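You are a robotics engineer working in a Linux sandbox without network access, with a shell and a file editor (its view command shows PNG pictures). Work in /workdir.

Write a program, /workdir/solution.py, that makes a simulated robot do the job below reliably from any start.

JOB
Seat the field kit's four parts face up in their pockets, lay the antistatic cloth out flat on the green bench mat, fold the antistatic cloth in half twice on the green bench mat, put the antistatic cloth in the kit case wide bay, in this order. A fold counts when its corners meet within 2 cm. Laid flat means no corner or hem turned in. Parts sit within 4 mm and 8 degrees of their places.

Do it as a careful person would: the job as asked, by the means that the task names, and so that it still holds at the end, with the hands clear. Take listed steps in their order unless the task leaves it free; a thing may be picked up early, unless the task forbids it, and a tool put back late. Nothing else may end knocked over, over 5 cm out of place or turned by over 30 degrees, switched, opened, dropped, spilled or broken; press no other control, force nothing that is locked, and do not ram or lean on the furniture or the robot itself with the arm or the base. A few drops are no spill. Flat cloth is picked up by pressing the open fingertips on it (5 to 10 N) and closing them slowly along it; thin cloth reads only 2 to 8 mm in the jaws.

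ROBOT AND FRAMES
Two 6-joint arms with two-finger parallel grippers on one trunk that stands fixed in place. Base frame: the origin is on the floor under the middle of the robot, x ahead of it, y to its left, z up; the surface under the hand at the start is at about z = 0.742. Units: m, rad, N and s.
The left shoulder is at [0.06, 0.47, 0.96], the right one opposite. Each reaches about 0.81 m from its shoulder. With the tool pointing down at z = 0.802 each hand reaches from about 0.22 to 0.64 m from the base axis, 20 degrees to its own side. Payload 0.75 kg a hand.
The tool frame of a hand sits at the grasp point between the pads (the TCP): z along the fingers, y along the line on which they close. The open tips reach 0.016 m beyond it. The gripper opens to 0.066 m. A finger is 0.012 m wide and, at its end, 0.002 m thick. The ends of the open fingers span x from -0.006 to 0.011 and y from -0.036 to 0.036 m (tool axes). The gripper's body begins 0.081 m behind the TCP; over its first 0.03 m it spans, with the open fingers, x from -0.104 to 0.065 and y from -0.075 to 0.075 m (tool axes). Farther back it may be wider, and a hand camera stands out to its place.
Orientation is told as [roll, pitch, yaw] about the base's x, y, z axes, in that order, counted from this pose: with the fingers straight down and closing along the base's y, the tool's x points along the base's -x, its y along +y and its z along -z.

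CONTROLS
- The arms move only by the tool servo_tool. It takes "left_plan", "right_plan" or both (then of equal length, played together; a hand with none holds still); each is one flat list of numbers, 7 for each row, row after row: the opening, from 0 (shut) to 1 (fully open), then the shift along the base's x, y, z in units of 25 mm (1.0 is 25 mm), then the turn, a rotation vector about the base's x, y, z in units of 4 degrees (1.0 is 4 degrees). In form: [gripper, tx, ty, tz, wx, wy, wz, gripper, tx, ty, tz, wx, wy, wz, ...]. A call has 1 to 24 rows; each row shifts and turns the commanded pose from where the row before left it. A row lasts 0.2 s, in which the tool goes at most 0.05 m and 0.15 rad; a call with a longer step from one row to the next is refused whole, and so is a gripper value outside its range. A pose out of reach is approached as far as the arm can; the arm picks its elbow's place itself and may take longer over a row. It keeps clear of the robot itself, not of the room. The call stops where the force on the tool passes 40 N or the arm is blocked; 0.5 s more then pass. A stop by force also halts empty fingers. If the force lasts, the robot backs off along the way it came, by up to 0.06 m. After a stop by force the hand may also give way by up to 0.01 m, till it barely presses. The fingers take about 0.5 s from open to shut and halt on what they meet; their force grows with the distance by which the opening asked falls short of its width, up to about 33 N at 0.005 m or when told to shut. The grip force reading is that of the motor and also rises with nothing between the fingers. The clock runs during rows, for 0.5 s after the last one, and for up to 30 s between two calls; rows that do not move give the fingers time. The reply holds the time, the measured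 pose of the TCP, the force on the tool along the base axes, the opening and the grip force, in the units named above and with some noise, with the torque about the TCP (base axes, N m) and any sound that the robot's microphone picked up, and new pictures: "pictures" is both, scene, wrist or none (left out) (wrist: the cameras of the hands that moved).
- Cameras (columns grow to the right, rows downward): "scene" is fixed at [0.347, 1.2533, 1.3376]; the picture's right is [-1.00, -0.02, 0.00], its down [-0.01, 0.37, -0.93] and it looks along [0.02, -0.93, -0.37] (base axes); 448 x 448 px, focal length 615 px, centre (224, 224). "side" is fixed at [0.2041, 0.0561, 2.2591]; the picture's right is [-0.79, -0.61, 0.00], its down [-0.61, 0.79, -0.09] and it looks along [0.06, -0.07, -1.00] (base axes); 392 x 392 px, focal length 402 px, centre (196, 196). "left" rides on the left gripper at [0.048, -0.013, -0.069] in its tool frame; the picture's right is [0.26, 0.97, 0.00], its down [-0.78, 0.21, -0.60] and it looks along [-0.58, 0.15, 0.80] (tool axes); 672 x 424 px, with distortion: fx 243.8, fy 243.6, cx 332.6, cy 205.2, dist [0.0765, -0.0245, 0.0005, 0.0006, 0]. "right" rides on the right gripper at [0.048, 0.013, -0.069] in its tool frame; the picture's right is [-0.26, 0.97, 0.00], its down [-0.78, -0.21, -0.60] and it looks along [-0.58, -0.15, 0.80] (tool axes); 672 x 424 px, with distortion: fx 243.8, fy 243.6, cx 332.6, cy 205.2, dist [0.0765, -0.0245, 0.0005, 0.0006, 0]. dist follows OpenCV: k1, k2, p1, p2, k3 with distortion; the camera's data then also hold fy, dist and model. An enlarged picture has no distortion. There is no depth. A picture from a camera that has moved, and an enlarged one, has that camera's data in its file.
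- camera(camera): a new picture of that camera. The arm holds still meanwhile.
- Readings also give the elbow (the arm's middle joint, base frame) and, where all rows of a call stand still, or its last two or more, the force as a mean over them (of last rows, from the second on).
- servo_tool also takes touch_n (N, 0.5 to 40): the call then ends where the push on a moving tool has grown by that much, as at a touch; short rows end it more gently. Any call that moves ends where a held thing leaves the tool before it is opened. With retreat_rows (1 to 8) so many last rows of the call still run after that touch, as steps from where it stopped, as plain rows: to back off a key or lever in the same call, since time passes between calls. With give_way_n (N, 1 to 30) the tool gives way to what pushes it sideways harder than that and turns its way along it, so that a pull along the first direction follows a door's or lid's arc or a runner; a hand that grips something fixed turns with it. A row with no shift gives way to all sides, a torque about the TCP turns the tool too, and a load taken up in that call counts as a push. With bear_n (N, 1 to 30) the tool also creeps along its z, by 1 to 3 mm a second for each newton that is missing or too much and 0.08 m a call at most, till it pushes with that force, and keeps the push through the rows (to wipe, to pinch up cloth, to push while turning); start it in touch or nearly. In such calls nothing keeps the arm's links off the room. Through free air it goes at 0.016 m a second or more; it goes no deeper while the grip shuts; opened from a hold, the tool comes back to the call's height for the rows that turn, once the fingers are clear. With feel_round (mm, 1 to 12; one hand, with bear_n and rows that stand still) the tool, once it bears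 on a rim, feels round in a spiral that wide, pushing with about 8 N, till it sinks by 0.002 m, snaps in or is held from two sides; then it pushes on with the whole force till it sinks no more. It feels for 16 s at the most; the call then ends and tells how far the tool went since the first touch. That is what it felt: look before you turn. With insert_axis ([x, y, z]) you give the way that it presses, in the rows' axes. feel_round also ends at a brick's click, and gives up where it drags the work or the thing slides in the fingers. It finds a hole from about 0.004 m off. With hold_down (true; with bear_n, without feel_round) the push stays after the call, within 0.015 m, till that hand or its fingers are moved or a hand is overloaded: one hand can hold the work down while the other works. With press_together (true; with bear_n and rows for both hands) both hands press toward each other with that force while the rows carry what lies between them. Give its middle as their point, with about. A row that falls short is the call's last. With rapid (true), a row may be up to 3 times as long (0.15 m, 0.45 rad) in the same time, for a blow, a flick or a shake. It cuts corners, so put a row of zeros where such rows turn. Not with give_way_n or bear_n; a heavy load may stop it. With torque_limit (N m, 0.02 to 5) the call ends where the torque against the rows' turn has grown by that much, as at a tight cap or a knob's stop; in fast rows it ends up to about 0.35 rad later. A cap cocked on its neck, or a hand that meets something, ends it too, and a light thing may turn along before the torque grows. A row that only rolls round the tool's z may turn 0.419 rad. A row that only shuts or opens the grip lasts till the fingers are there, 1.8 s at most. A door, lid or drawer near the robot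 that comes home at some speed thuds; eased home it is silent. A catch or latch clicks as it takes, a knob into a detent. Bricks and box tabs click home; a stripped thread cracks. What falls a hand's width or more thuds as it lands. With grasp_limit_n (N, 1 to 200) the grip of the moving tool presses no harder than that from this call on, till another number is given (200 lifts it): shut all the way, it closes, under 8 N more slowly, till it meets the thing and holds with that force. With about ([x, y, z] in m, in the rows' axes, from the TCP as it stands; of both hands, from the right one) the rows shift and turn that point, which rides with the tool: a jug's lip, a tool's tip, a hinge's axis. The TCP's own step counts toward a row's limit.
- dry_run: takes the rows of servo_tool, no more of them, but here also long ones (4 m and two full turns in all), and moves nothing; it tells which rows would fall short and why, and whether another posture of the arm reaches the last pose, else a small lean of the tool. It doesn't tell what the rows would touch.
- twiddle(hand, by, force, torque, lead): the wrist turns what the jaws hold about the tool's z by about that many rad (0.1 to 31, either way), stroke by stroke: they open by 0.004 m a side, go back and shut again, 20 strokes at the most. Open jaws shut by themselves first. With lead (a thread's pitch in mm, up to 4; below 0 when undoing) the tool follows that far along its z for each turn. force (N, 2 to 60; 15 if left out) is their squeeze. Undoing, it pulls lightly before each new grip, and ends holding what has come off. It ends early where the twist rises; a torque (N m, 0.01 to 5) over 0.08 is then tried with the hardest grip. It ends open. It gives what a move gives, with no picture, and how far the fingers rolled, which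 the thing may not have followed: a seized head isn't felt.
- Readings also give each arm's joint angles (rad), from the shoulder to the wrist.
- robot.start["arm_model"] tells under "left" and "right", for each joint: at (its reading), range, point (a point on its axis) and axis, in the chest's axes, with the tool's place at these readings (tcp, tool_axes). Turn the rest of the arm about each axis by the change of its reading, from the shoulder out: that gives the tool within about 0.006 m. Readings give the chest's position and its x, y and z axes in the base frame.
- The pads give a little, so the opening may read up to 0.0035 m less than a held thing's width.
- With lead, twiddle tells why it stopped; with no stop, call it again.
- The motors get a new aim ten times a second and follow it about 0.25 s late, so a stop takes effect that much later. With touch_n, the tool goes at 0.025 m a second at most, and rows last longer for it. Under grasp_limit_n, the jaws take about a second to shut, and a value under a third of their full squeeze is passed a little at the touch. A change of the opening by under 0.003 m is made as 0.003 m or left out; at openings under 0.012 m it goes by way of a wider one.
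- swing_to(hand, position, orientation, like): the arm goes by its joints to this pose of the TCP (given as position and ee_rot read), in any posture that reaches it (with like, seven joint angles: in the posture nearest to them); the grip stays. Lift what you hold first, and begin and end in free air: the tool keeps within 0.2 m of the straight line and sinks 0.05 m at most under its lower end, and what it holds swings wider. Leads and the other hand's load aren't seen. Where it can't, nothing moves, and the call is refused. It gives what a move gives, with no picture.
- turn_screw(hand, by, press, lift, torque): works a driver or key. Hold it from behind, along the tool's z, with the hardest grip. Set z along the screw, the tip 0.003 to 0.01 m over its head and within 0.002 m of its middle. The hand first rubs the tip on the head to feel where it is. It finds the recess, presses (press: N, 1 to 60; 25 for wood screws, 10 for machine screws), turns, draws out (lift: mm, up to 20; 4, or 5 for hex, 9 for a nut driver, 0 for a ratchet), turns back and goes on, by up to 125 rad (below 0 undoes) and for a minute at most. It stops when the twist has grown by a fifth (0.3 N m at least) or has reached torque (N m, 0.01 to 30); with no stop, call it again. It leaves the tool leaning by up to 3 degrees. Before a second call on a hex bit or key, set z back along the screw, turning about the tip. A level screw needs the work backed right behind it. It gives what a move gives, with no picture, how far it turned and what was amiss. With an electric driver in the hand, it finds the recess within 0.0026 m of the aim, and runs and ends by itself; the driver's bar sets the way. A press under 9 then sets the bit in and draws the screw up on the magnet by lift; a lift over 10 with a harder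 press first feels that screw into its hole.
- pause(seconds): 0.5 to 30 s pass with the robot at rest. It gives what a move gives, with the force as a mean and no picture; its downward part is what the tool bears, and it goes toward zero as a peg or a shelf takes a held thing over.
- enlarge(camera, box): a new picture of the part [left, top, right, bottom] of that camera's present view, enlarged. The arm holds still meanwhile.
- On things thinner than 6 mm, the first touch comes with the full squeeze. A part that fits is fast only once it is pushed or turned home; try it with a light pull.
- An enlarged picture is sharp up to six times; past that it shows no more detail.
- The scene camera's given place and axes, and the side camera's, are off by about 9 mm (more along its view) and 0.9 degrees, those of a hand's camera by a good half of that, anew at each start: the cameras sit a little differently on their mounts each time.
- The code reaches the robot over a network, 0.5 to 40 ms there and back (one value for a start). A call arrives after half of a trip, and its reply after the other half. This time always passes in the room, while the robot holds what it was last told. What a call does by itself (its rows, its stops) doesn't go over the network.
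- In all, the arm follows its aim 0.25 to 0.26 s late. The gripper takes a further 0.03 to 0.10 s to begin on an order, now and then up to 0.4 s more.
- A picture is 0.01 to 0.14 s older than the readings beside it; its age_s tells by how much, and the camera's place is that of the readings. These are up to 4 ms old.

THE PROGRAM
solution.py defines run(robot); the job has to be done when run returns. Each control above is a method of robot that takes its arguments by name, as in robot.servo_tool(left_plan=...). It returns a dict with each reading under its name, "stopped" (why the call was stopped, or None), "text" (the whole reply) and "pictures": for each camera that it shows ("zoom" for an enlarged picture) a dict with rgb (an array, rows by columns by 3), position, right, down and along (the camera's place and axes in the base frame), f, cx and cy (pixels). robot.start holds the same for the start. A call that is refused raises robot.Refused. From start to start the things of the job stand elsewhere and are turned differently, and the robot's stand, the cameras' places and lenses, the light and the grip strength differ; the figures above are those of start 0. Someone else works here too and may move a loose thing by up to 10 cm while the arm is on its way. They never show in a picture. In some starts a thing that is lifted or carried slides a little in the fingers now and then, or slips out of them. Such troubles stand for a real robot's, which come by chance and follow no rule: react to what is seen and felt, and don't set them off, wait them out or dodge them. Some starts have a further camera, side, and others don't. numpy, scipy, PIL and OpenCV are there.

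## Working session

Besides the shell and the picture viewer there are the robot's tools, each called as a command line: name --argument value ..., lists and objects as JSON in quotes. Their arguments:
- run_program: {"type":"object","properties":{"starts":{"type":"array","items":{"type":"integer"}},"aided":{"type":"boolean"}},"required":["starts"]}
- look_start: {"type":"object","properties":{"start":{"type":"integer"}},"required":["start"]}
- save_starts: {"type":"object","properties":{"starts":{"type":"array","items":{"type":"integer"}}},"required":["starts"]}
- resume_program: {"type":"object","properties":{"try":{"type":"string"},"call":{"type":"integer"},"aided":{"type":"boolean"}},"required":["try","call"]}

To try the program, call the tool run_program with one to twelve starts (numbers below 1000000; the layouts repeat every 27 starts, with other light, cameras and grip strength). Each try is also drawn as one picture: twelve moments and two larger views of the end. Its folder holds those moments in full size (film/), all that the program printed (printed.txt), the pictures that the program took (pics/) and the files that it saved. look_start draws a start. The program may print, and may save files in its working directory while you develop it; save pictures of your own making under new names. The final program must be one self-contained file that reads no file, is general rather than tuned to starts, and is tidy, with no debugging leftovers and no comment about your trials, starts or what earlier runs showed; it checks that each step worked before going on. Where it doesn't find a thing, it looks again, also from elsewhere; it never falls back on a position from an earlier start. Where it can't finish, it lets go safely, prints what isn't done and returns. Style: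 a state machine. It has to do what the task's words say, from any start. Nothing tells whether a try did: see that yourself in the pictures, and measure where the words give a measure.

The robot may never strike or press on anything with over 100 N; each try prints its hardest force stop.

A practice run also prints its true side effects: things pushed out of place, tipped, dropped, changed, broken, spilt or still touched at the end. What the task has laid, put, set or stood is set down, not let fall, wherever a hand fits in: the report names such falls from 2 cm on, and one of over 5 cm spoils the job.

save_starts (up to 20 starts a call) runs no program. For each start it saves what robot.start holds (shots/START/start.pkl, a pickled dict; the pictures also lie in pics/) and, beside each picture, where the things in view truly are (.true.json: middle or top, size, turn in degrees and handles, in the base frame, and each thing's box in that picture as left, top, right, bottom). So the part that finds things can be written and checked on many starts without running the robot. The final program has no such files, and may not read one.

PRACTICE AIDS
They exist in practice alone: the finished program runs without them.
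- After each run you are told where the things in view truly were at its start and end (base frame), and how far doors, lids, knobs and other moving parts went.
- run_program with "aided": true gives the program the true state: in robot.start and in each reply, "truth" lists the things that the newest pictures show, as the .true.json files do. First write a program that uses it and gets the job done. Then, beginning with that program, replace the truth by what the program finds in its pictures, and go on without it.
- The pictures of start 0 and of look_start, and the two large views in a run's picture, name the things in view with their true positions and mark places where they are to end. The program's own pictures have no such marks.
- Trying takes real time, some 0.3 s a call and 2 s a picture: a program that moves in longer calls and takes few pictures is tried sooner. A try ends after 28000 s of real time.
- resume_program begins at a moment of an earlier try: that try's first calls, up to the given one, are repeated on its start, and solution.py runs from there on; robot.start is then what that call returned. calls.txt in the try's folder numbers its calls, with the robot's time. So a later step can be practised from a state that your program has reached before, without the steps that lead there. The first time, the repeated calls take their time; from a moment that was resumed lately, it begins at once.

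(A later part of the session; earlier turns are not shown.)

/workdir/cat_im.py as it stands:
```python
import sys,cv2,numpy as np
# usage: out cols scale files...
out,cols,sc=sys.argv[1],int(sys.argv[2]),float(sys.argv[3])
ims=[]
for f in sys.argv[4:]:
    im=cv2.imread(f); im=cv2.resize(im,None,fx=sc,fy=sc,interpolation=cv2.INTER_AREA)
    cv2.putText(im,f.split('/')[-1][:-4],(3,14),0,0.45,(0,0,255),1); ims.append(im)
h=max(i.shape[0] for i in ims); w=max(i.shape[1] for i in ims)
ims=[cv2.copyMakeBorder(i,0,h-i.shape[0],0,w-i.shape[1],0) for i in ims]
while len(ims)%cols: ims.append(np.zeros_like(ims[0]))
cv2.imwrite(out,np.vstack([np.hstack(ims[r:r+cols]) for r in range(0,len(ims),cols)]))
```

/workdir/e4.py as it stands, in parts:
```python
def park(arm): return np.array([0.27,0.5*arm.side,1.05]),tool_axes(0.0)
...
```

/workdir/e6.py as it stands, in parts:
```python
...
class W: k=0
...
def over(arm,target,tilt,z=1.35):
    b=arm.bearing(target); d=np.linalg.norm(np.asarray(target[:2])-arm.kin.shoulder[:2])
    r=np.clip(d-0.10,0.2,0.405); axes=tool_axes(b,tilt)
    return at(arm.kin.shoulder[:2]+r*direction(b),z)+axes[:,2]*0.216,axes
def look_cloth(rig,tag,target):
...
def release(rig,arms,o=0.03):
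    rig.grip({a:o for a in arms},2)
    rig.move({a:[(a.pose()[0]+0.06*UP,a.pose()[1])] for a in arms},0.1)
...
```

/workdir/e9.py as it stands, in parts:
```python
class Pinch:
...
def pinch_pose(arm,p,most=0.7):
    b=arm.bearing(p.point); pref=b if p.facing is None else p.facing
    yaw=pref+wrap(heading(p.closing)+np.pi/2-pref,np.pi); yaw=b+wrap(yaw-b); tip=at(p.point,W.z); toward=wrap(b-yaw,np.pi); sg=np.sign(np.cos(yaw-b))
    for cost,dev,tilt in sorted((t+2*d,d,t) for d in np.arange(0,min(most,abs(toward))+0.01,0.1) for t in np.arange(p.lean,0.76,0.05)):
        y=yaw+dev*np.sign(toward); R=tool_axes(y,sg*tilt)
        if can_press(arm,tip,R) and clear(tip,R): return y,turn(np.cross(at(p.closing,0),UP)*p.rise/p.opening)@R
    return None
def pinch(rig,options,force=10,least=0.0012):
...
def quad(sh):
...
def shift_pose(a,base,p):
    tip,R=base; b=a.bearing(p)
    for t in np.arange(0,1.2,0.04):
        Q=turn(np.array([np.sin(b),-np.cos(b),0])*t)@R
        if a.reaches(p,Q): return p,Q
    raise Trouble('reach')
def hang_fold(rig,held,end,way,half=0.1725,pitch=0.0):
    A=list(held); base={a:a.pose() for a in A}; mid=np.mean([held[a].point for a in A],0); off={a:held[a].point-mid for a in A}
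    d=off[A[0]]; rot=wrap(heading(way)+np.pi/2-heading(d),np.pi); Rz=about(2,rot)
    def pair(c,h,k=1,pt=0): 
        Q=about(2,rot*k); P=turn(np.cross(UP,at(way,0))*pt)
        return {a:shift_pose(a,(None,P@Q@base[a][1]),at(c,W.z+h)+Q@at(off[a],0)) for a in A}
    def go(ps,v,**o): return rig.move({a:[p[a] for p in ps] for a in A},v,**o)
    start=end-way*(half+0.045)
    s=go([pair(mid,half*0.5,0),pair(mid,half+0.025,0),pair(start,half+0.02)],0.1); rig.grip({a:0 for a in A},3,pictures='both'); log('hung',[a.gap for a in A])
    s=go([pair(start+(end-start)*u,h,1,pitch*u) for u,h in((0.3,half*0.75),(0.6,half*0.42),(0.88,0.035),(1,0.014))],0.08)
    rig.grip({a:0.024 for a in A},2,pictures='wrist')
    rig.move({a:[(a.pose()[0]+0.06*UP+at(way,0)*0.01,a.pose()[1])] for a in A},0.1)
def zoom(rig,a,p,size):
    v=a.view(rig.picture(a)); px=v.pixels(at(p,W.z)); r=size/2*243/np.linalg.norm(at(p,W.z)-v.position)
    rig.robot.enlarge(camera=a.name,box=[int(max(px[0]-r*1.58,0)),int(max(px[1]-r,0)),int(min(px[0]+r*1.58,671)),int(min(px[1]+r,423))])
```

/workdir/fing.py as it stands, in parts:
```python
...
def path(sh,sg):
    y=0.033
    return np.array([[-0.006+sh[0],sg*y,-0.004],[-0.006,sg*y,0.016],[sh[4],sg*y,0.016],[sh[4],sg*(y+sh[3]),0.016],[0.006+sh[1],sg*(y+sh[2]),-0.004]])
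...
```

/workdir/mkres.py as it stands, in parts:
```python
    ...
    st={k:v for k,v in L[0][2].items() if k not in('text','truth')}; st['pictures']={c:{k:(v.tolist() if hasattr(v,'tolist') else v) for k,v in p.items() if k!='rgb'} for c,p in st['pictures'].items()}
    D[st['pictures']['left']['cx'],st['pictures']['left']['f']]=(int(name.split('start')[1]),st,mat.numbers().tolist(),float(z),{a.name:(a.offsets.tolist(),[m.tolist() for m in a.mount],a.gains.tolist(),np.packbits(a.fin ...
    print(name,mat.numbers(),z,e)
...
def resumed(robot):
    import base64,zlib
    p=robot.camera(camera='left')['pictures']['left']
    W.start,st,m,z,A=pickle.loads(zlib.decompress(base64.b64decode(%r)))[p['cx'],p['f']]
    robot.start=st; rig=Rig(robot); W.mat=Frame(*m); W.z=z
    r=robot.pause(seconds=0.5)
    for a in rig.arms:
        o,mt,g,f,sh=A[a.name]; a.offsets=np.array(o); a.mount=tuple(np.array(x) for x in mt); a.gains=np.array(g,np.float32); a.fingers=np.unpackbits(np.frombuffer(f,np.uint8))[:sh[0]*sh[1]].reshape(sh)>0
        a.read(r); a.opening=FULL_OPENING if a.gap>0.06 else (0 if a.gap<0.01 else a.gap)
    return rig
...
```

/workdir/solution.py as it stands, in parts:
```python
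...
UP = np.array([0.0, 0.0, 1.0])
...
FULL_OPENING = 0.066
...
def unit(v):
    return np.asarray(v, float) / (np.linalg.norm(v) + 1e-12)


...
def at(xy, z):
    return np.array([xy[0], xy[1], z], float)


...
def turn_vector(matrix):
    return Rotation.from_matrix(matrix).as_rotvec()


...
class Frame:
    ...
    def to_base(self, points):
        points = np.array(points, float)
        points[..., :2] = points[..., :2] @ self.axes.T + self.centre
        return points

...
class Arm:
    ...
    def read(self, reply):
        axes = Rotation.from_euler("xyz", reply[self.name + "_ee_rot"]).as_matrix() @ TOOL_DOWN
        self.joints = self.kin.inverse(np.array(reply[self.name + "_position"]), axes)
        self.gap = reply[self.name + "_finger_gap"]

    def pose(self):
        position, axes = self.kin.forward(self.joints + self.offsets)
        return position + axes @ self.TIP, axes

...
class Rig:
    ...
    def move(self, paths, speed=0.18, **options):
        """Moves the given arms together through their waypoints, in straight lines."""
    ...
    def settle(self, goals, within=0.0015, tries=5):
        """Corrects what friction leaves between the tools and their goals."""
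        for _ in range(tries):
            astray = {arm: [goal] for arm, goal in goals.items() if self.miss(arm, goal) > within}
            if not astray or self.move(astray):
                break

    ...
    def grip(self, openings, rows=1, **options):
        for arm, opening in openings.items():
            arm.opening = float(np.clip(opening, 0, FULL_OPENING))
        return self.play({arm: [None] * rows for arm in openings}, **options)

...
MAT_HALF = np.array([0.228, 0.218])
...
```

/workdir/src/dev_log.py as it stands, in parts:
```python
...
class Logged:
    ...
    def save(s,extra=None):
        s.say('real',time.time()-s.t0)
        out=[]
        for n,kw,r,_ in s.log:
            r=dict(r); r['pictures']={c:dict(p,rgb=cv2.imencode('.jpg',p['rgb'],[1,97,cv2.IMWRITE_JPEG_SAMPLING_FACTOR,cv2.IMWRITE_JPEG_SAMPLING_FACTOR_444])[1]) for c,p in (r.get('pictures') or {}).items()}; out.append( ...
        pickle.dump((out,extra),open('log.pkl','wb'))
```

View /workdir/v/a.png

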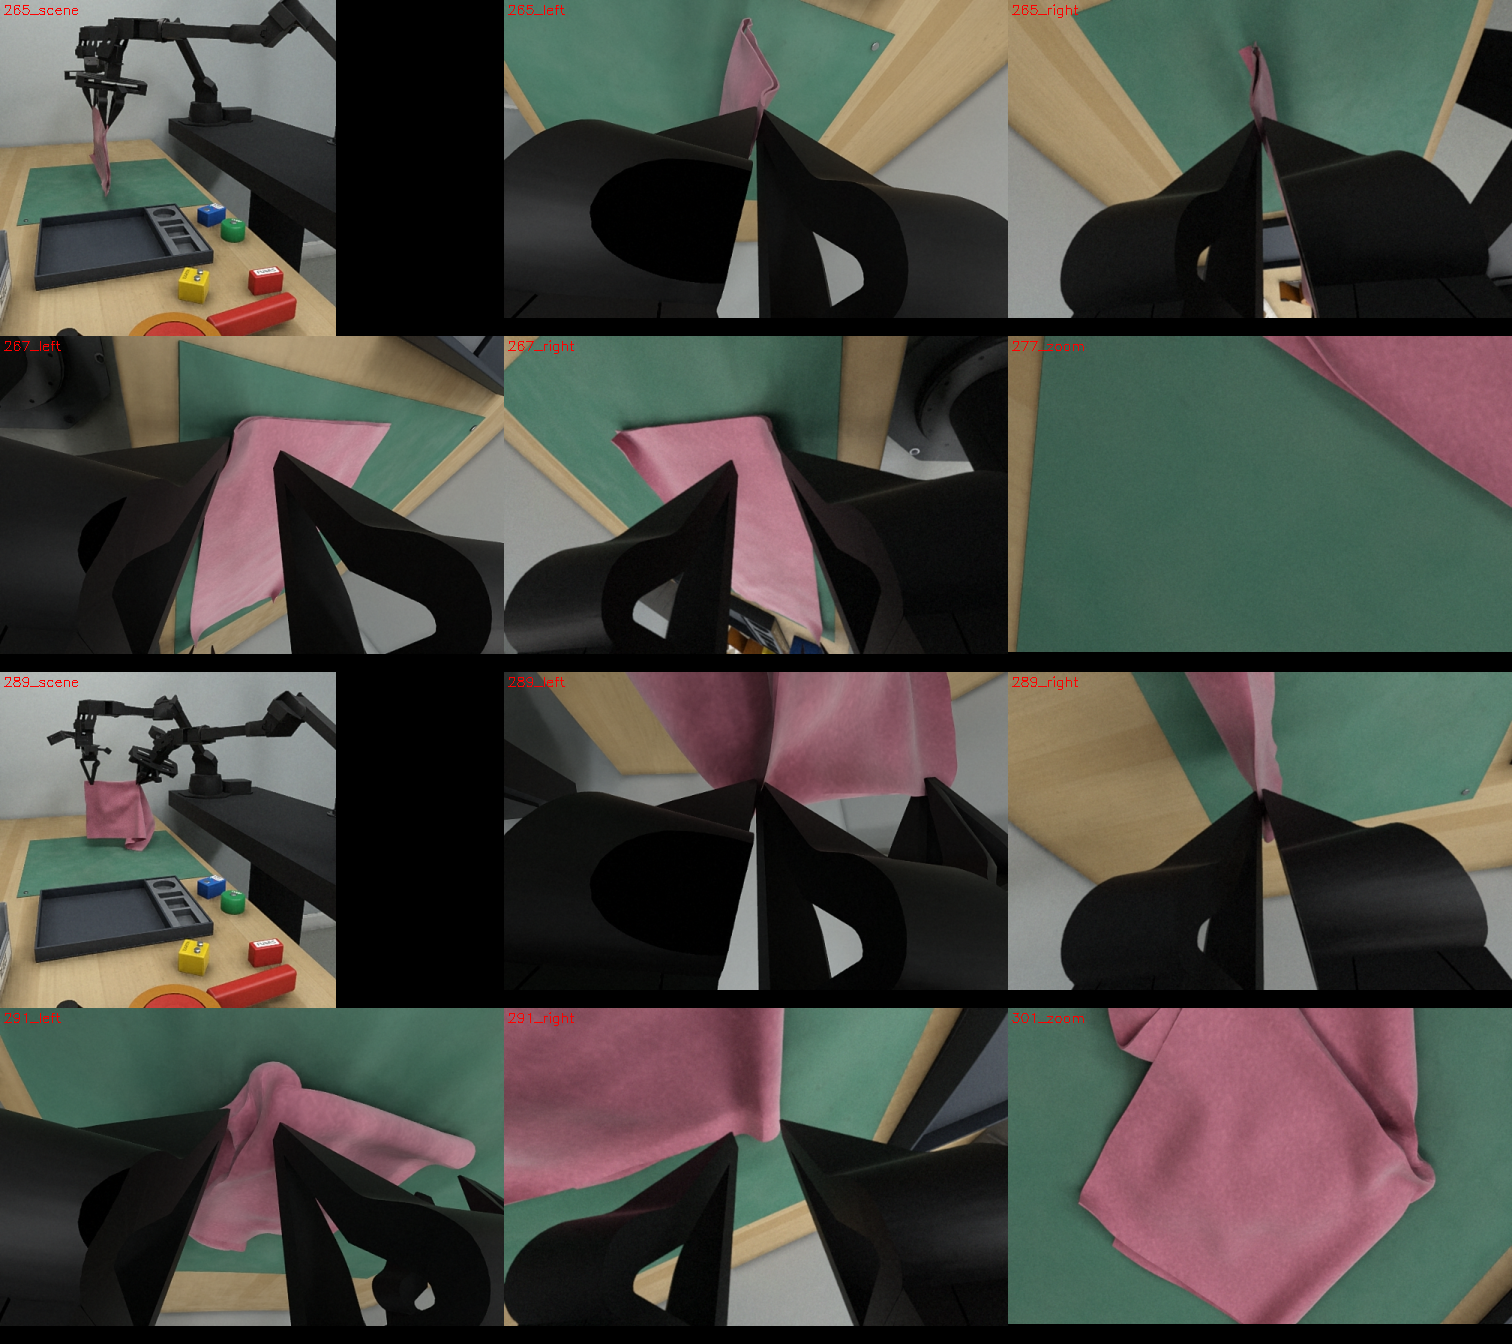

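```bash
cd /workdir
sed -n '195,202p;228,242p' runs/012_start4/calls.txt | cut -c1-150
python - <<'E'
s=open('/workdir/mkres.py').read()
s=s.replace("D[st['pictures']['left']['cx'],st['pictures']['left']['f']]=","D[int(name.split('start')[1])]=").replace("    p=robot.camera(camera='left')['pictures']['left']\n","").replace("[p['cx'],p['f']]","[WHICH]")
open('/workdir/mkres.py','w').write(s)
E
python mkres.py 011_start0 011_start2 011_start4
cat > e10m.py <<'E'
WHICH=4
def scene_zoom(rig,p,size):
    pic=rig.robot.start['pictures']['scene']; ax=np.array([pic['right'],pic['down'],pic['along']]); l=ax@(p-np.array(pic['position'])); c=l[:2]/l[2]*pic['f']+[pic['cx'],pic['cy']]; r=size/2*pic['f']/l[2]
    rig.robot.enlarge(camera='scene',box=[int(c[0]-r),int(c[1]-r),int(c[0]+r),int(c[1]+r)])
def run(robot):
    global log
    robot=Logged(robot); log=robot.say; rig=resumed(robot); L,R=rig.arms
    try:
        sh=look_cloth(rig,'fold1',W.mat.centre+[-0.1,0]); nl,nr,fr,fl=quad(sh); log('quad',nl,nr,fr,fl)
        u=unit(fl+fr-nl-nr)
        for s,(i,o,rise) in zip((0.5,0.15,0.85,0.32,0.68),((0.012,0.036,0.003),(0.012,0.036,0.006),(0.02,0.052,0.004),(0.008,0.028,0.002),(0.016,0.044,0.010))):
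            m=fr+(fl-fr)*s
            held=pinch(rig,{R:[Pinch(m-i*u,-u,o,rise,'scoop2 %s'%[i,o,rise],None,0.2)]})
            if not held: continue
            p,Q=R.pose(); rig.move({R:[(p+0.03*UP-at(u,0)*0.01,Q)]},0.05,pictures='wrist'); scene_zoom(rig,p,0.22); log(R.gap)
            rig.move({R:[(at(m-0.004*u,W.z+0.008),Q)]},0.05); release(rig,[R])
        look_cloth(rig,'end',W.mat.centre+[-0.1,0])
    finally: robot.save({a.name:(a.offsets,a.mount,a.gains) for a in rig.arms})
E
cat src/[1-4]*.py src/dev_log.py e4.py e6.py e8.py e9.py res.py e10m.py > solution.py
```

```text
195 278.6 s camera
196 278.6 s camera
197 280.0 s servo_tool
198 280.7 s servo_tool
199 280.8 s camera
200 280.8 s camera
201 281.9 s pause
202 283.2 s servo_tool
228 320.2 s servo_tool
229 325.0 s servo_tool
230 326.2 s servo_tool
231 327.5 s servo_tool
232 329.7 s servo_tool
233 330.4 s servo_tool
234 330.4 s camera
235 330.5 s camera
236 331.9 s servo_tool
237 332.6 s servo_tool
238 332.6 s camera
239 333.0 s camera
240 333.1 s enlarge
241 335.8 s servo_tool
242 336.6 s servo_tool
011_start0 [ 0.4941 -0.086   0.0051] 0.7433404728080347 0.1781097293488036
011_start2 [ 0.5024 -0.141  -0.0013] 0.744010389216866 0.22269135408329352
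011_start4 [ 0.501  -0.0907 -0.0053] 0.743529711295378 0.17296520077959487
```

resume_program --try "012_start4" --call 238 --aided true

```text
start 4: the program ran to its end; ended at 428 s after 80 calls; force stops 0; side effects: none; picture: runs/014_start4/film.png
truly, at the start (base frame, m): strap tester middle [0.316, 0.225, 0.757], turned 111.0 degrees; earthing block middle [0.443, 0.462, 0.759], turned -124.0 degrees; fuse pack middle [0.331, 0.481, 0.757], turned 179.0 degrees; cord reel middle [0.303, 0.305, 0.756], turned 123.0 degrees; antistatic cloth middle [0.511, -0.452, 0.757], its own corners [[0.38, -0.437, 0.741], [0.513, -0.388, 0.741], [0.569, -0.545, 0.741], [0.492, -0.563, 0.741]], 27% lying open; green bench mat top [0.5, -0.09, 0.742], turned -90.0 degrees; kit case wide bay top [0.565, 0.272, 0.744], turned -90.0 degrees; kit case middle [0.528, 0.272, 0.753], turned -180.0 degrees
truly, at the end (base frame, m): strap tester middle [0.316, 0.225, 0.757], turned 111.0 degrees; earthing block middle [0.443, 0.462, 0.759], turned -124.0 degrees; fuse pack middle [0.331, 0.481, 0.757], turned 179.0 degrees; cord reel middle [0.303, 0.305, 0.756], turned 123.0 degrees; antistatic cloth middle [0.397, -0.063, 0.748], its own corners [[0.492, 0.066, 0.743], [0.491, -0.203, 0.743], [0.464, -0.227, 0.743], [0.45, 0.094, 0.745]], 44% lying open; green bench mat top [0.5, -0.09, 0.742], turned -90.0 degrees; kit case wide bay top [0.565, 0.272, 0.744], turned -90.0 degrees
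```

```bash
cd /workdir; cat runs/014_start4/log.txt | cut -c1-170; ls runs/014_start4/pics | grep png | tr '\n' ' '
```

```text
8 t338 fold1 [[0.454, 0.107, 0.745], [0.443, -0.234, 0.764], [0.459, -0.237, 0.748], [0.456, 0.109, 0.743]] 0.51 0.764
8 t338 area 0.0581 len 0.377 [([0.289, -0.234], 92), ([0.286, 0.102], 93), ([0.458, -0.232], 95), ([0.453, 0.105], 98)]
8 t338 quad [0.2881 0.1042] [ 0.2902 -0.2353] [ 0.4607 -0.2344] [0.459  0.1067]
16 t350 P right scoop2 [0.012, 0.036, 0.003] tilt 0.22 0.0061 0.0017 OK
18 t351 0.0017
30 t371 P right scoop2 [0.012, 0.036, 0.006] tilt 0.26 0.0071 0.002 OK
32 t373 0.0017
42 t386 P right scoop2 [0.02, 0.052, 0.004] tilt 0.46 0.0367 0.002 OK
44 t387 0.002
54 t402 P right scoop2 [0.008, 0.028, 0.002] tilt 0.21 0.0017 0.0017 OK
56 t403 0.0017
68 t417 P right scoop2 [0.016, 0.044, 0.01] tilt 0.30 0.0323 0.002 OK
70 t418 0.002
80 t428 end [[0.492, 0.066, 0.743], [0.491, -0.203, 0.743], [0.464, -0.227, 0.743], [0.45, 0.094, 0.745]] 0.44 0.783
80 t428 area 0.0503 len 0.357 [([0.488, 0.063], 85), ([0.324, -0.234], 91), ([0.318, 0.102], 94), ([0.489, -0.195], 124)]
80 t428 real 180.6017
278_right.png 282_left.png 283_right.png 286_right.png 294_right.png 296_right.png 297_zoom.png 310_right.png 311_right.png 312_zoom.png 322_right.png 323_right.png 324_zoom.png 335_right.png 336_right.png 337_zoom.png 350_right.png 351_right.png 352_zoom.png 358_left.png 359_right.png 362_right.png 
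```

```bash
cd /workdir; P=runs/014_start4/pics; python cat_im.py v/a.png 4 0.55 $P/294_right.png $P/296_right.png $P/297_zoom.png $P/311_right.png $P/312_zoom.png $P/323_right.png $P/324_zoom.png $P/336_right.png $P/337_zoom.png $P/351_right.png $P/352_zoom.png runs/014_start4/m02.png
```

```text
(no output)
```

View /workdir/v/a.png

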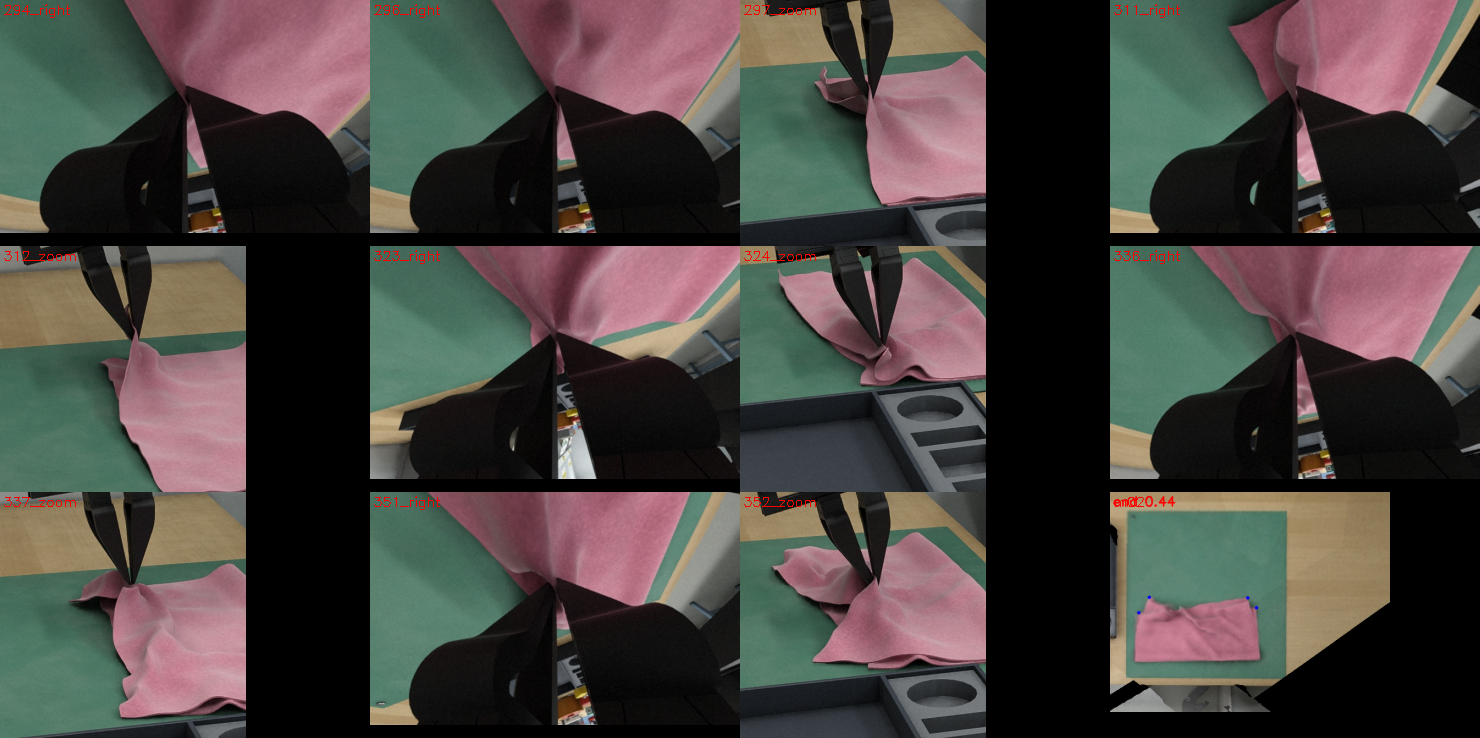

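```bash
cd /workdir; cat >> e9.py <<'E'
def scene_zoom(rig,p,size):
    pic=rig.robot.start['pictures']['scene']; ax=np.array([pic['right'],pic['down'],pic['along']]); l=ax@(p-np.array(pic['position'])); c=l[:2]/l[2]*pic['f']+[pic['cx'],pic['cy']]; r=size/2*pic['f']/l[2]
    rig.robot.enlarge(camera='scene',box=[int(max(c[0]-r,0)),int(max(c[1]-r,0)),int(min(c[0]+r,447)),int(min(c[1]+r,447))])
E
sed -i 's/start=end-way\*(half+0.045)/start=end-way*(half+0.02)/' e9.py
cat > e10m.py <<'E'
WHICH=4
def run(robot):
    global log
    robot=Logged(robot); log=robot.say; rig=resumed(robot); L,R=rig.arms
    try:
        near=W.mat.centre[0]-MAT_HALF[0]; left=W.mat.centre[1]+MAT_HALF[1]
        sh=look_cloth(rig,'fold1',W.mat.centre+[-0.1,0]); nl,nr,fr,fl=quad(sh); log('quad',nl,nr,fr,fl)
        mn,mf=(nl+nr)/2,(fl+fr)/2; u=unit(mf-mn); v=np.array([u[1],-u[0]])
        opt={L:[Pinch(mn+i*u,u,o,0.002,'scoopfold',None,0.2) for i,o in((0.010,0.032),(0.016,0.044))]}
        opt[R]=[Pinch(mf-i*u,-u,o,0.003,'scoop2',None,0.2) for i,o in((0.012,0.036),(0.016,0.044))]
        held=pinch(rig,opt)
        hang_fold(rig,held,np.array([near+0.12,min(left-0.03,0.06)]),np.array([0,1.0]))
        sh=look_cloth(rig,'fold2',W.mat.centre+[-0.05,0.03]); nl,nr,fr,fl=quad(sh); log('quad',nl,nr,fr,fl); zoom(rig,R,sh.centre,0.25)
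        rig.move({R:[park(R)]})
        m=(nl+fl)/2; u=unit((nr+fr)/2-m)
        held=pinch(rig,{L:[Pinch(m+i*u,u,o,0.004,'packet',0.0) for i,o in((0.012,0.04),(0.018,0.052))]})
        base=L.pose(); bay=W.mat.to_base([0.065,0.362]); p=base[0]
        P=lambda x,y,h: shift_pose(L,base,np.array([x,y,W.z+h]))
        rig.move({L:[P(p[0],p[1]-0.02,0.08)]},0.08); scene_zoom(rig,L.pose()[0]-0.04*UP,0.3)
        rig.move({L:[P(p[0],p[1]-0.06,0.21)]},0.1); rig.grip({L:0},3,pictures='wrist'); scene_zoom(rig,L.pose()[0]-0.08*UP,0.3)
        rig.move({L:[P(bay[0],bay[1]-0.09,0.21),P(bay[0],bay[1]-0.09,0.18),P(bay[0],bay[1]-0.04,0.13)]},0.08); scene_zoom(rig,L.pose()[0]-0.06*UP,0.3)
        rig.move({L:[P(bay[0],bay[1]+0.02,0.07)]},0.08); scene_zoom(rig,L.pose()[0]-0.03*UP,0.3)
        rig.move({L:[P(bay[0],bay[1]+0.065,0.035),P(bay[0],bay[1]+0.08,0.018)]},0.08)
        release(rig,[L],0.02); rig.move({L:[over(L,bay,0.0,1.25)]}); rig.grip({L:FULL_OPENING},2); zoom(rig,L,bay,0.3); log(robot.truth['antistatic cloth']['own_corners'],robot.truth['antistatic cloth']['lies_open'])
    finally: robot.save({a.name:(a.offsets,a.mount,a.gains) for a in rig.arms})
E
cat src/[1-4]*.py src/dev_log.py e4.py e6.py e8.py e9.py res.py e10m.py > solution.py
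```

```text
(no output)
```

resume_program --try "012_start4" --call 238 --aided true

```text
start 4: the program ran to its end; ended at 402 s after 54 calls; force stops 0; side effects: none; picture: runs/015_start4/film.png
truly, at the start (base frame, m): strap tester middle [0.316, 0.225, 0.757], turned 111.0 degrees; earthing block middle [0.443, 0.462, 0.759], turned -124.0 degrees; fuse pack middle [0.331, 0.481, 0.757], turned 179.0 degrees; cord reel middle [0.303, 0.305, 0.756], turned 123.0 degrees; antistatic cloth middle [0.511, -0.452, 0.757], its own corners [[0.38, -0.437, 0.741], [0.513, -0.388, 0.741], [0.569, -0.545, 0.741], [0.492, -0.563, 0.741]], 27% lying open; green bench mat top [0.5, -0.09, 0.742], turned -90.0 degrees; kit case wide bay top [0.565, 0.272, 0.744], turned -90.0 degrees; kit case middle [0.528, 0.272, 0.753], turned -180.0 degrees
truly, at the end (base frame, m): strap tester middle [0.316, 0.225, 0.757], turned 111.0 degrees; earthing block middle [0.443, 0.462, 0.759], turned -124.0 degrees; fuse pack middle [0.331, 0.481, 0.757], turned 179.0 degrees; cord reel middle [0.303, 0.305, 0.756], turned 123.0 degrees; antistatic cloth middle [0.543, 0.228, 0.758], its own corners [[0.612, 0.25, 0.748], [0.64, 0.198, 0.756], [0.479, 0.061, 0.745], [0.555, 0.08, 0.743]], 37% lying open; green bench mat top [0.5, -0.09, 0.742], turned -90.0 degrees; kit case wide bay top [0.565, 0.272, 0.744], turned -90.0 degrees; kit case middle [0.529, 0.272, 0.753], turned -180.0 degrees; red tape gun middle [0.484, 0.595, 0.769], turned 8.0 degrees
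```

```bash
cd /workdir; cat > pm.py <<'E'
import sys,glob,os,re
# pm.py RUN cols scale regex -> montage of the program's pictures
fs=[f for f in sorted(glob.glob(f'runs/{sys.argv[1]}/pics/*.png')) if re.search(sys.argv[4],os.path.basename(f))]
os.system(f'python cat_im.py v/a.png {sys.argv[2]} {sys.argv[3]} '+' '.join(fs))
E
cat runs/015_start4/log.txt | cut -c1-170; python pm.py 015_start4 4 0.6 'zoom|scene'
```

```text
8 t338 fold1 [[0.454, 0.107, 0.745], [0.443, -0.234, 0.764], [0.459, -0.237, 0.748], [0.456, 0.109, 0.743]] 0.51 0.764
8 t338 area 0.0582 len 0.378 [([0.288, -0.234], 92), ([0.457, -0.234], 96), ([0.289, 0.104], 96), ([0.456, 0.104], 96)]
8 t338 quad [0.2883 0.1057] [ 0.29   -0.2355] [ 0.4608 -0.2348] [0.4589 0.1061]
17 t351 P left scoopfold tilt 0.21 0.002 0.002 OK
17 t351 P right scoop2 tilt 0.22 0.0037 0.0031 OK
19 t356 hung [0.002, 0.002]
29 t368 fold2 [[0.473, -0.053, 0.743], [0.436, -0.106, 0.758], [0.379, -0.132, 0.743], [0.372, -0.067, 0.743]] 0.3 0.783
29 t368 area 0.0332 len 0.267 [([0.47, 0.083], 88), ([0.437, -0.102], 102), ([0.378, -0.135], 107), ([0.287, -0.111], 112), ([0.323, 0.073], 127), ([0.474, -0.035], 140)]
29 t368 quad [0.3042 0.0652] [ 0.2766 -0.1457] [ 0.4468 -0.0954] [0.4891 0.0922]
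38 t383 P left packet tilt 0.10 0.0082 0.0027 OK
54 t402 [[0.612, 0.25, 0.748], [0.64, 0.198, 0.756], [0.479, 0.061, 0.745], [0.555, 0.08, 0.743]] 0.37
54 t402 real 140.9799
```

View /workdir/v/a.png

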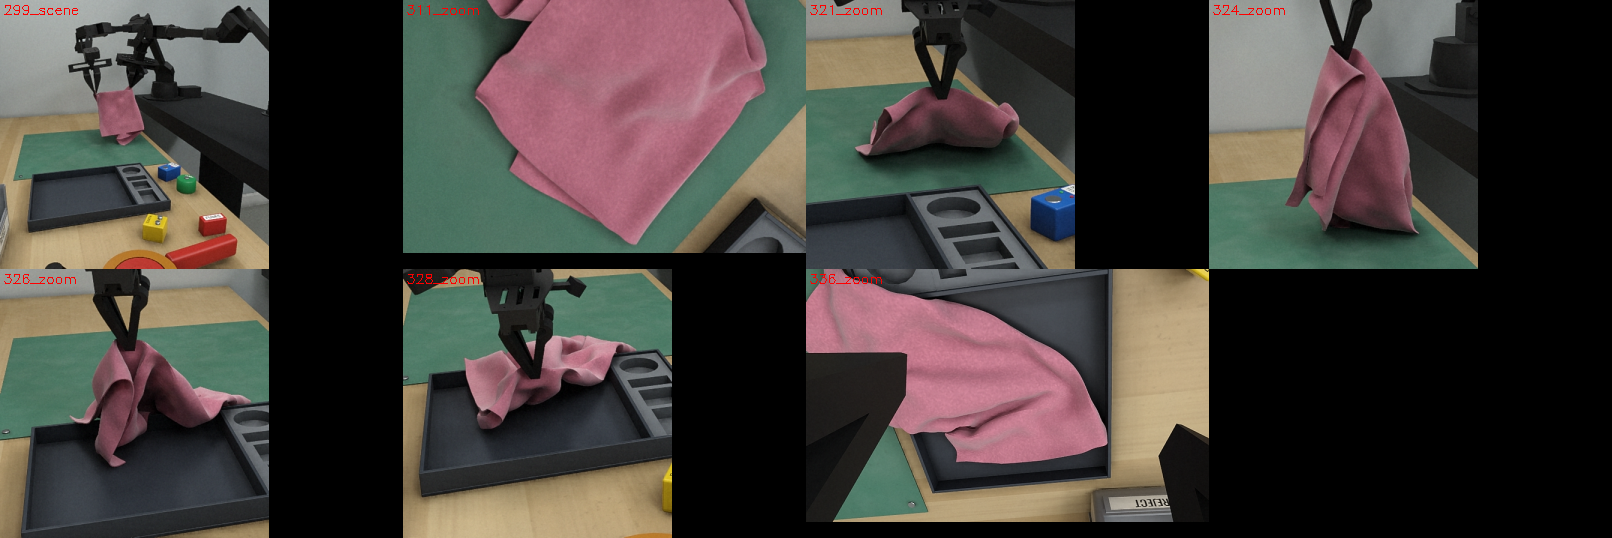

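```bash
cd /workdir; ls runs/015_start4/pics | grep png | tr '\n' ' '; python pm.py 015_start4 3 0.7 '^(29[0-9]|30[01]|319|32[0-3])_(left|right)'
```

```text
279_right.png 283_left.png 284_right.png 287_right.png 296_left.png 296_right.png 299_left.png 299_right.png 299_scene.png 301_left.png 301_right.png 305_left.png 306_right.png 309_right.png 310_right.png 311_zoom.png 319_left.png 321_zoom.png 323_left.png 324_zoom.png 326_zoom.png 328_zoom.png 335_left.png 336_zoom.png 
```

View /workdir/v/a.png

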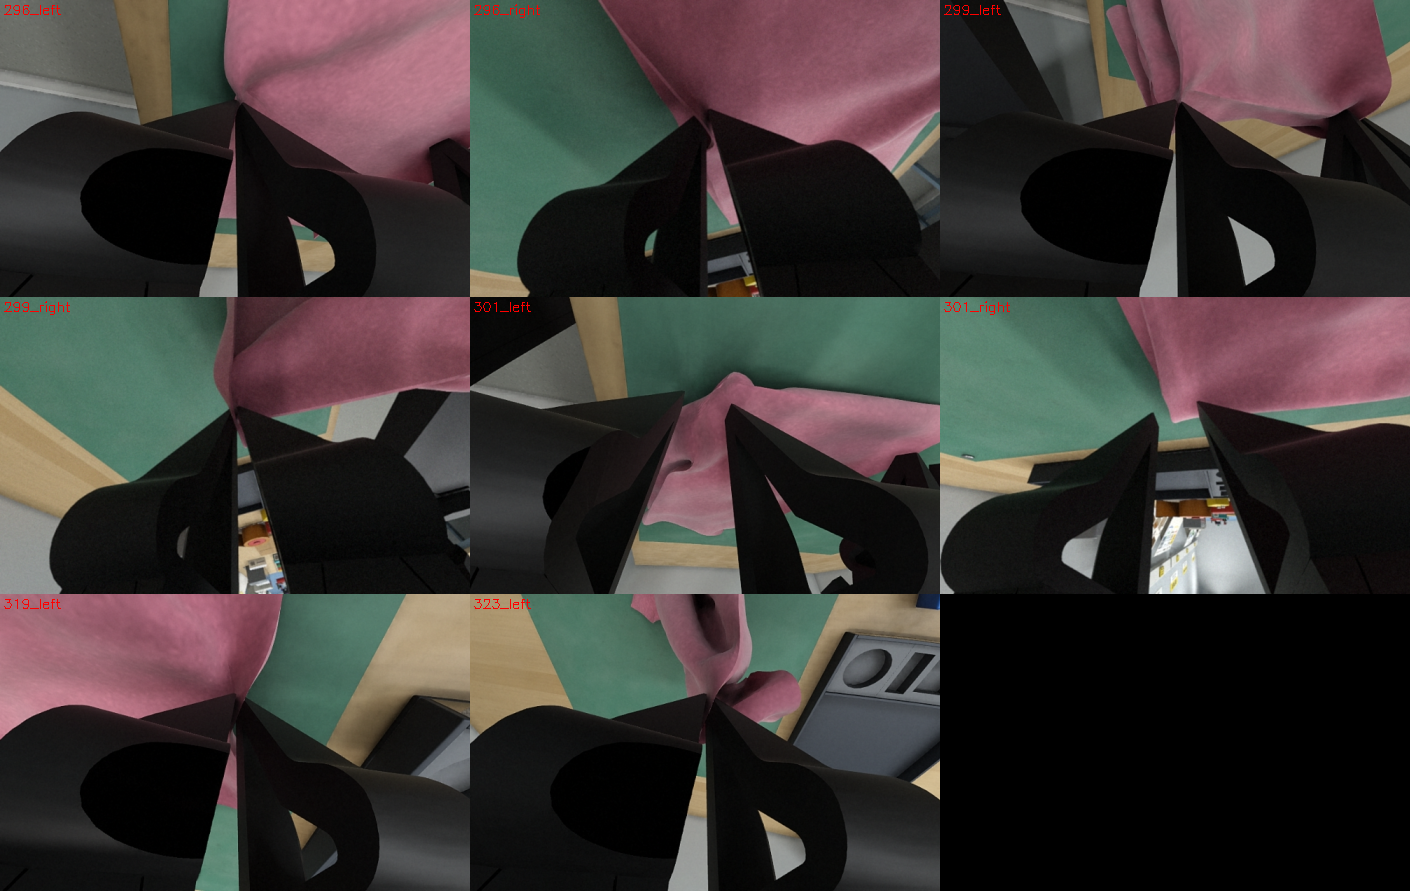

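```bash
cd /workdir; python - <<'E'
s=open('e9.py').read()
s=s.replace("mid=np.mean([held[a].point for a in A],0); off={a:held[a].point-mid for a in A}","mid=np.mean([base[a][0][:2] for a in A],0); off={a:base[a][0][:2]-mid for a in A}; log('span',2*np.linalg.norm(off[A[0]]))")
open('e9.py','w').write(s)
s=open('e10m.py').read()
a=s.index("        rig.move({L:[P(p[0],p[1]-0.02,0.08)]}"); b=s.index("        release(rig,[L],0.02)")
s=s[:a]+"""        rig.move({L:[P(p[0]+0.02,p[1],0.04),P(p[0]+0.1,p[1]+0.03,0.06)]},0.08); scene_zoom(rig,L.pose()[0]-0.04*UP,0.3)
        rig.move({L:[P(bay[0],bay[1]-0.13,0.075)]},0.08); scene_zoom(rig,L.pose()[0]-0.04*UP,0.3)
        rig.move({L:[P(bay[0]+0.015,bay[1]-0.06,0.075)]},0.08); scene_zoom(rig,L.pose()[0]-0.04*UP,0.3)
        rig.move({L:[P(bay[0]+0.01,bay[1]+0.02,0.05)]},0.08); scene_zoom(rig,L.pose()[0]-0.03*UP,0.3)
        rig.move({L:[P(bay[0],bay[1]+0.065,0.035),P(bay[0],bay[1]+0.08,0.018)]},0.08); log(L.gap)
"""+s[b:]
open('e10m.py','w').write(s)
E
cat src/[1-4]*.py src/dev_log.py e4.py e6.py e8.py e9.py res.py e10m.py > solution.py
```

```text
(no output)
```

resume_program --try "012_start4" --call 238 --aided true

```text
start 4: the program ran to its end; ended at 400 s after 55 calls; force stops 0; side effects: none; picture: runs/016_start4/film.png
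truly, at the start (base frame, m): strap tester middle [0.316, 0.225, 0.757], turned 111.0 degrees; earthing block middle [0.443, 0.462, 0.759], turned -124.0 degrees; fuse pack middle [0.331, 0.481, 0.757], turned 179.0 degrees; cord reel middle [0.303, 0.305, 0.756], turned 123.0 degrees; antistatic cloth middle [0.511, -0.452, 0.757], its own corners [[0.38, -0.437, 0.741], [0.513, -0.388, 0.741], [0.569, -0.545, 0.741], [0.492, -0.563, 0.741]], 27% lying open; green bench mat top [0.5, -0.09, 0.742], turned -90.0 degrees; kit case wide bay top [0.565, 0.272, 0.744], turned -90.0 degrees; kit case middle [0.528, 0.272, 0.753], turned -180.0 degrees
truly, at the end (base frame, m): strap tester middle [0.316, 0.225, 0.757], turned 111.0 degrees; earthing block middle [0.443, 0.462, 0.759], turned -124.0 degrees; fuse pack middle [0.331, 0.481, 0.757], turned 179.0 degrees; cord reel middle [0.303, 0.305, 0.756], turned 123.0 degrees; antistatic cloth middle [0.544, 0.249, 0.758], its own corners [[0.661, 0.242, 0.745], [0.618, 0.19, 0.759], [0.49, 0.101, 0.743], [0.521, 0.111, 0.743]], 33% lying open; green bench mat top [0.5, -0.09, 0.742], turned -90.0 degrees; kit case wide bay top [0.565, 0.272, 0.744], turned -90.0 degrees; kit case middle [0.529, 0.272, 0.753], turned -180.0 degrees; red tape gun middle [0.484, 0.595, 0.769], turned 8.0 degrees
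```

```bash
cd /workdir; tail -n +4 runs/016_start4/log.txt | cut -c1-170; python pm.py 016_start4 4 0.6 'zoom|scene|29[69]_right|301_'
```

```text
17 t351 P left scoopfold tilt 0.21 0.0041 0.002 OK
17 t351 P right scoop2 tilt 0.22 0.0037 0.002 OK
17 t351 span 0.1341
19 t356 hung [0.0017, 0.002]
29 t369 fold2 [[0.488, -0.038, 0.743], [0.457, -0.1, 0.76], [0.353, -0.115, 0.743], [0.358, -0.099, 0.751]] 0.33 0.787
29 t369 area 0.0362 len 0.282 [([0.48, 0.092], 89), ([0.336, -0.129], 94), ([0.257, -0.08], 102), ([0.46, -0.097], 111), ([0.318, 0.069], 130)]
29 t369 quad [0.279 0.046] [ 0.2752 -0.1197] [ 0.4711 -0.0858] [0.4923 0.1114]
40 t385 P left packet tilt 0.10 0.002 0.002 OK
49 t395 0.002
55 t400 [[0.661, 0.242, 0.745], [0.618, 0.19, 0.759], [0.49, 0.101, 0.743], [0.521, 0.111, 0.743]] 0.33
55 t400 real 151.3695
```

View /workdir/v/a.png

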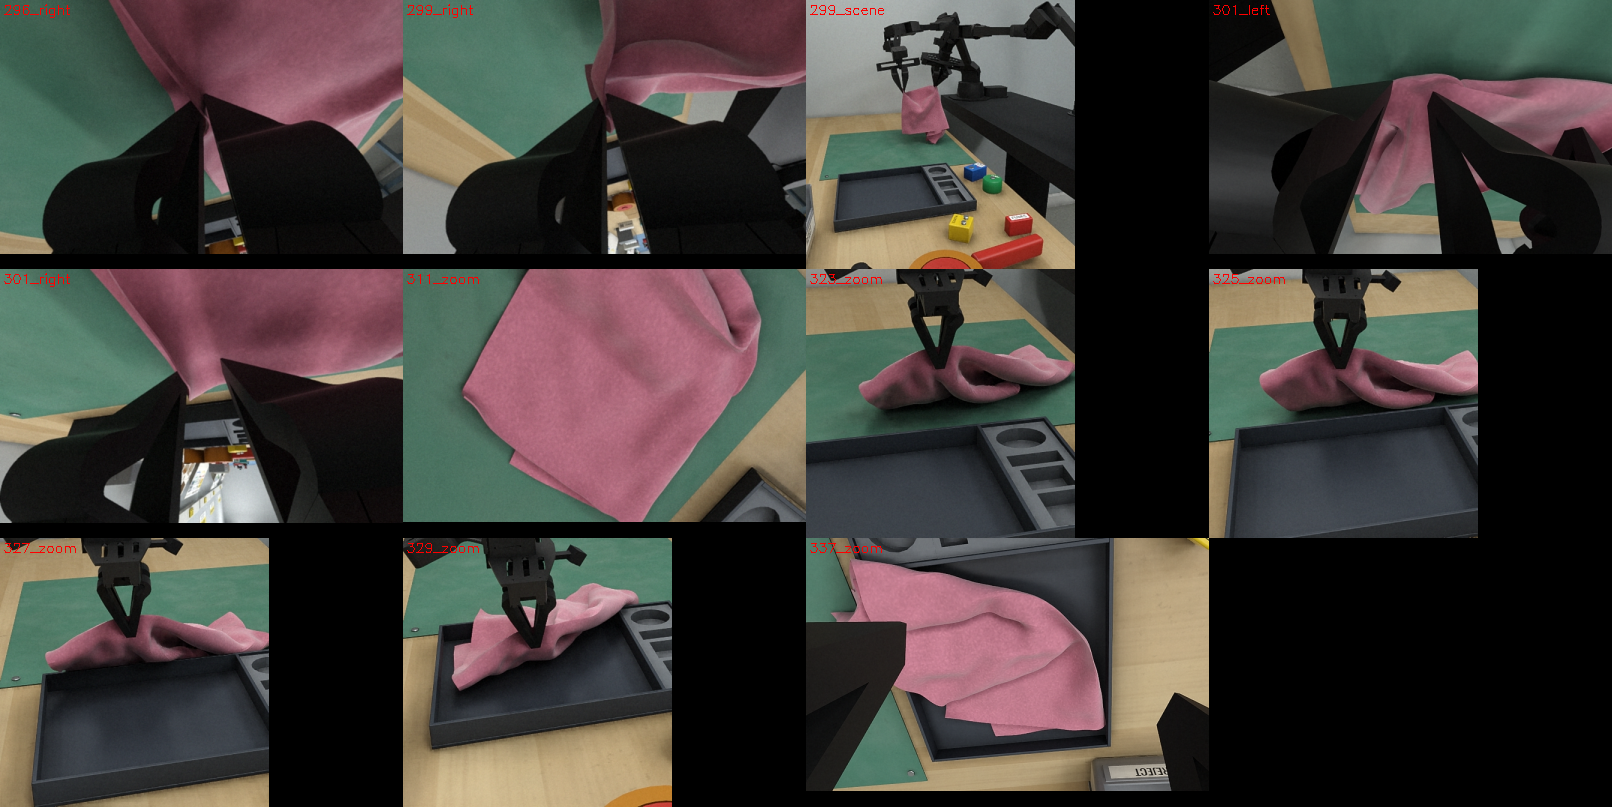

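```bash
cd /workdir; cat > e11m.py <<'E'
WHICH=4
def run(robot):
    global log
    robot=Logged(robot); log=robot.say; rig=resumed(robot); L,R=rig.arms
    try:
        nl,nr,fr,fl=np.array([[0.2883,0.1057],[0.29,-0.2355],[0.4608,-0.2348],[0.4589,0.1061]]); u=unit(fl+fr-nl-nr)
        for s,(i,o,rise,F) in zip((0.22,0.72),((0.024,0.064,0.003,8),(0.014,0.044,0.003,5))):
            m=fr+(fl-fr)*s; j=Pinch(m-i*u,-u,o,rise,'',None,0.0); yaw,Q=pinch_pose(R,j); g=at(j.point,W.z+0.007),Q; R.opening=o
            rig.move({R:[(g[0]+0.09*UP,Q),(g[0]+0.02*UP,Q)]}); rig.settle({R:(g[0]+0.02*UP,Q)},0.002,2); rig.move({R:[g]},0.06); rig.settle({R:g},0.0015,2)
            rig.grip({R:o},6,bear_n=F); log('pressed',(R.pose()[0]-at(j.point,W.z))*1e3,np.degrees(turn_vector(R.pose()[1]@Q.T)))
            def shot(): scene_zoom(rig,R.pose()[0]+0.02*UP,0.11)
            shot(); steps=np.linspace(o,0,5)
            for a,b in zip(steps,steps[1:]):
                r=robot.servo_tool(right_plan=[float(x) for q in np.linspace(a,b,5)[1:] for x in (q/FULL_OPENING,0,0,1e-3,0,0,0)],bear_n=F); R.read(r); R.opening=b
                log(b,R.gap,r['right_grasp_force'],(R.pose()[0]-at(j.point,W.z))*1e3,np.degrees(turn_vector(R.pose()[1]@Q.T))); shot()
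            p=R.pose()[0]; rig.move({R:[(p+0.03*UP,Q)]},0.05); log(R.gap); scene_zoom(rig,p+0.02*UP,0.11); rig.move({R:[(p+0.08*UP-at(u,0)*0.02,Q)]},0.05); log(R.gap); scene_zoom(rig,p+0.04*UP,0.2)
            rig.move({R:[(at(m-0.004*u,W.z+0.008),Q)]},0.05); release(rig,[R])
    finally: robot.save({a.name:(a.offsets,a.mount,a.gains) for a in rig.arms})
E
cat src/[1-4]*.py src/dev_log.py e4.py e6.py e8.py e9.py res.py e11m.py > solution.py
```

```text
(no output)
```

resume_program --try "012_start4" --call 238

```text
start 4: the program ran to its end; ended at 382 s after 47 calls; force stops 0; side effects: none; picture: runs/017_start4/film.png
truly, at the start (base frame, m): strap tester middle [0.316, 0.225, 0.757], turned 111.0 degrees; earthing block middle [0.443, 0.462, 0.759], turned -124.0 degrees; fuse pack middle [0.331, 0.481, 0.757], turned 179.0 degrees; cord reel middle [0.303, 0.305, 0.756], turned 123.0 degrees; antistatic cloth middle [0.511, -0.452, 0.757], its own corners [[0.38, -0.437, 0.741], [0.513, -0.388, 0.741], [0.569, -0.545, 0.741], [0.492, -0.563, 0.741]], 27% lying open; green bench mat top [0.5, -0.09, 0.742], turned -90.0 degrees; kit case wide bay top [0.565, 0.272, 0.744], turned -90.0 degrees; kit case middle [0.528, 0.272, 0.753], turned -180.0 degrees
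truly, at the end (base frame, m): strap tester middle [0.316, 0.225, 0.757], turned 111.0 degrees; earthing block middle [0.443, 0.462, 0.759], turned -124.0 degrees; fuse pack middle [0.331, 0.481, 0.757], turned 179.0 degrees; cord reel middle [0.303, 0.305, 0.756], turned 123.0 degrees; antistatic cloth middle [0.397, -0.072, 0.748], its own corners [[0.489, 0.078, 0.743], [0.491, -0.217, 0.768], [0.489, -0.203, 0.743], [0.464, 0.086, 0.745]], 46% lying open; green bench mat top [0.5, -0.09, 0.742], turned -90.0 degrees; kit case wide bay top [0.565, 0.272, 0.744], turned -90.0 degrees; kit case middle [0.529, 0.272, 0.753], turned -180.0 degrees
```

```bash
cd /workdir; cat runs/017_start4/log.txt | cut -c1-170; python pm.py 017_start4 7 0.55 'zoom'
```

```text
8 t342 pressed [ 1.5145  0.4592 -0.2211] [-0.2261 -0.1628 -0.8616]
10 t344 0.048 0.0483 2.1 [ 4.4487  0.914  -0.6703] [ 0.1054 -0.6344 -0.4753]
12 t346 0.032 0.0326 0.7 [ 3.9207  4.0881 -0.4376] [ 0.3538 -0.6243 -0.0697]
14 t348 STOP stopped in row 4 (right hand): the held thing left the tool; the commanded pose is now the measured one
14 t348 0.016 0.015 2.1 [-1.9046  4.9807 -0.0476] [-0.0925  0.1683  0.1799]
16 t351 0.0 0.0037 32.6 [-0.3083  6.5649 -0.1818] [ 0.218  -0.2215  0.2838]
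18 t352 0.0037
20 t354 0.0037
31 t366 pressed [3.1214 4.6248 0.9571] [ 0.6736 -0.6591 -0.6181]
33 t368 0.033 0.0323 1.6 [5.2592 6.6727 0.5026] [ 0.8896 -1.1582 -0.3254]
35 t370 0.022 0.0214 3.2 [ 3.035  10.127   0.4171] [ 1.3837 -1.011  -0.3842]
37 t373 STOP stopped in row 4 (right hand): the held thing left the tool; the commanded pose is now the measured one
37 t373 0.011 0.0143 0.1 [ 5.756  11.127   1.7099] [ 1.7058 -1.3903 -0.304 ]
39 t374 0.0 0.0017 33.3 [10.029  15.4746  1.8354] [ 2.5298 -2.0021 -0.5904]
41 t376 0.0017
43 t378 0.0017
47 t382 real 124.6849
```

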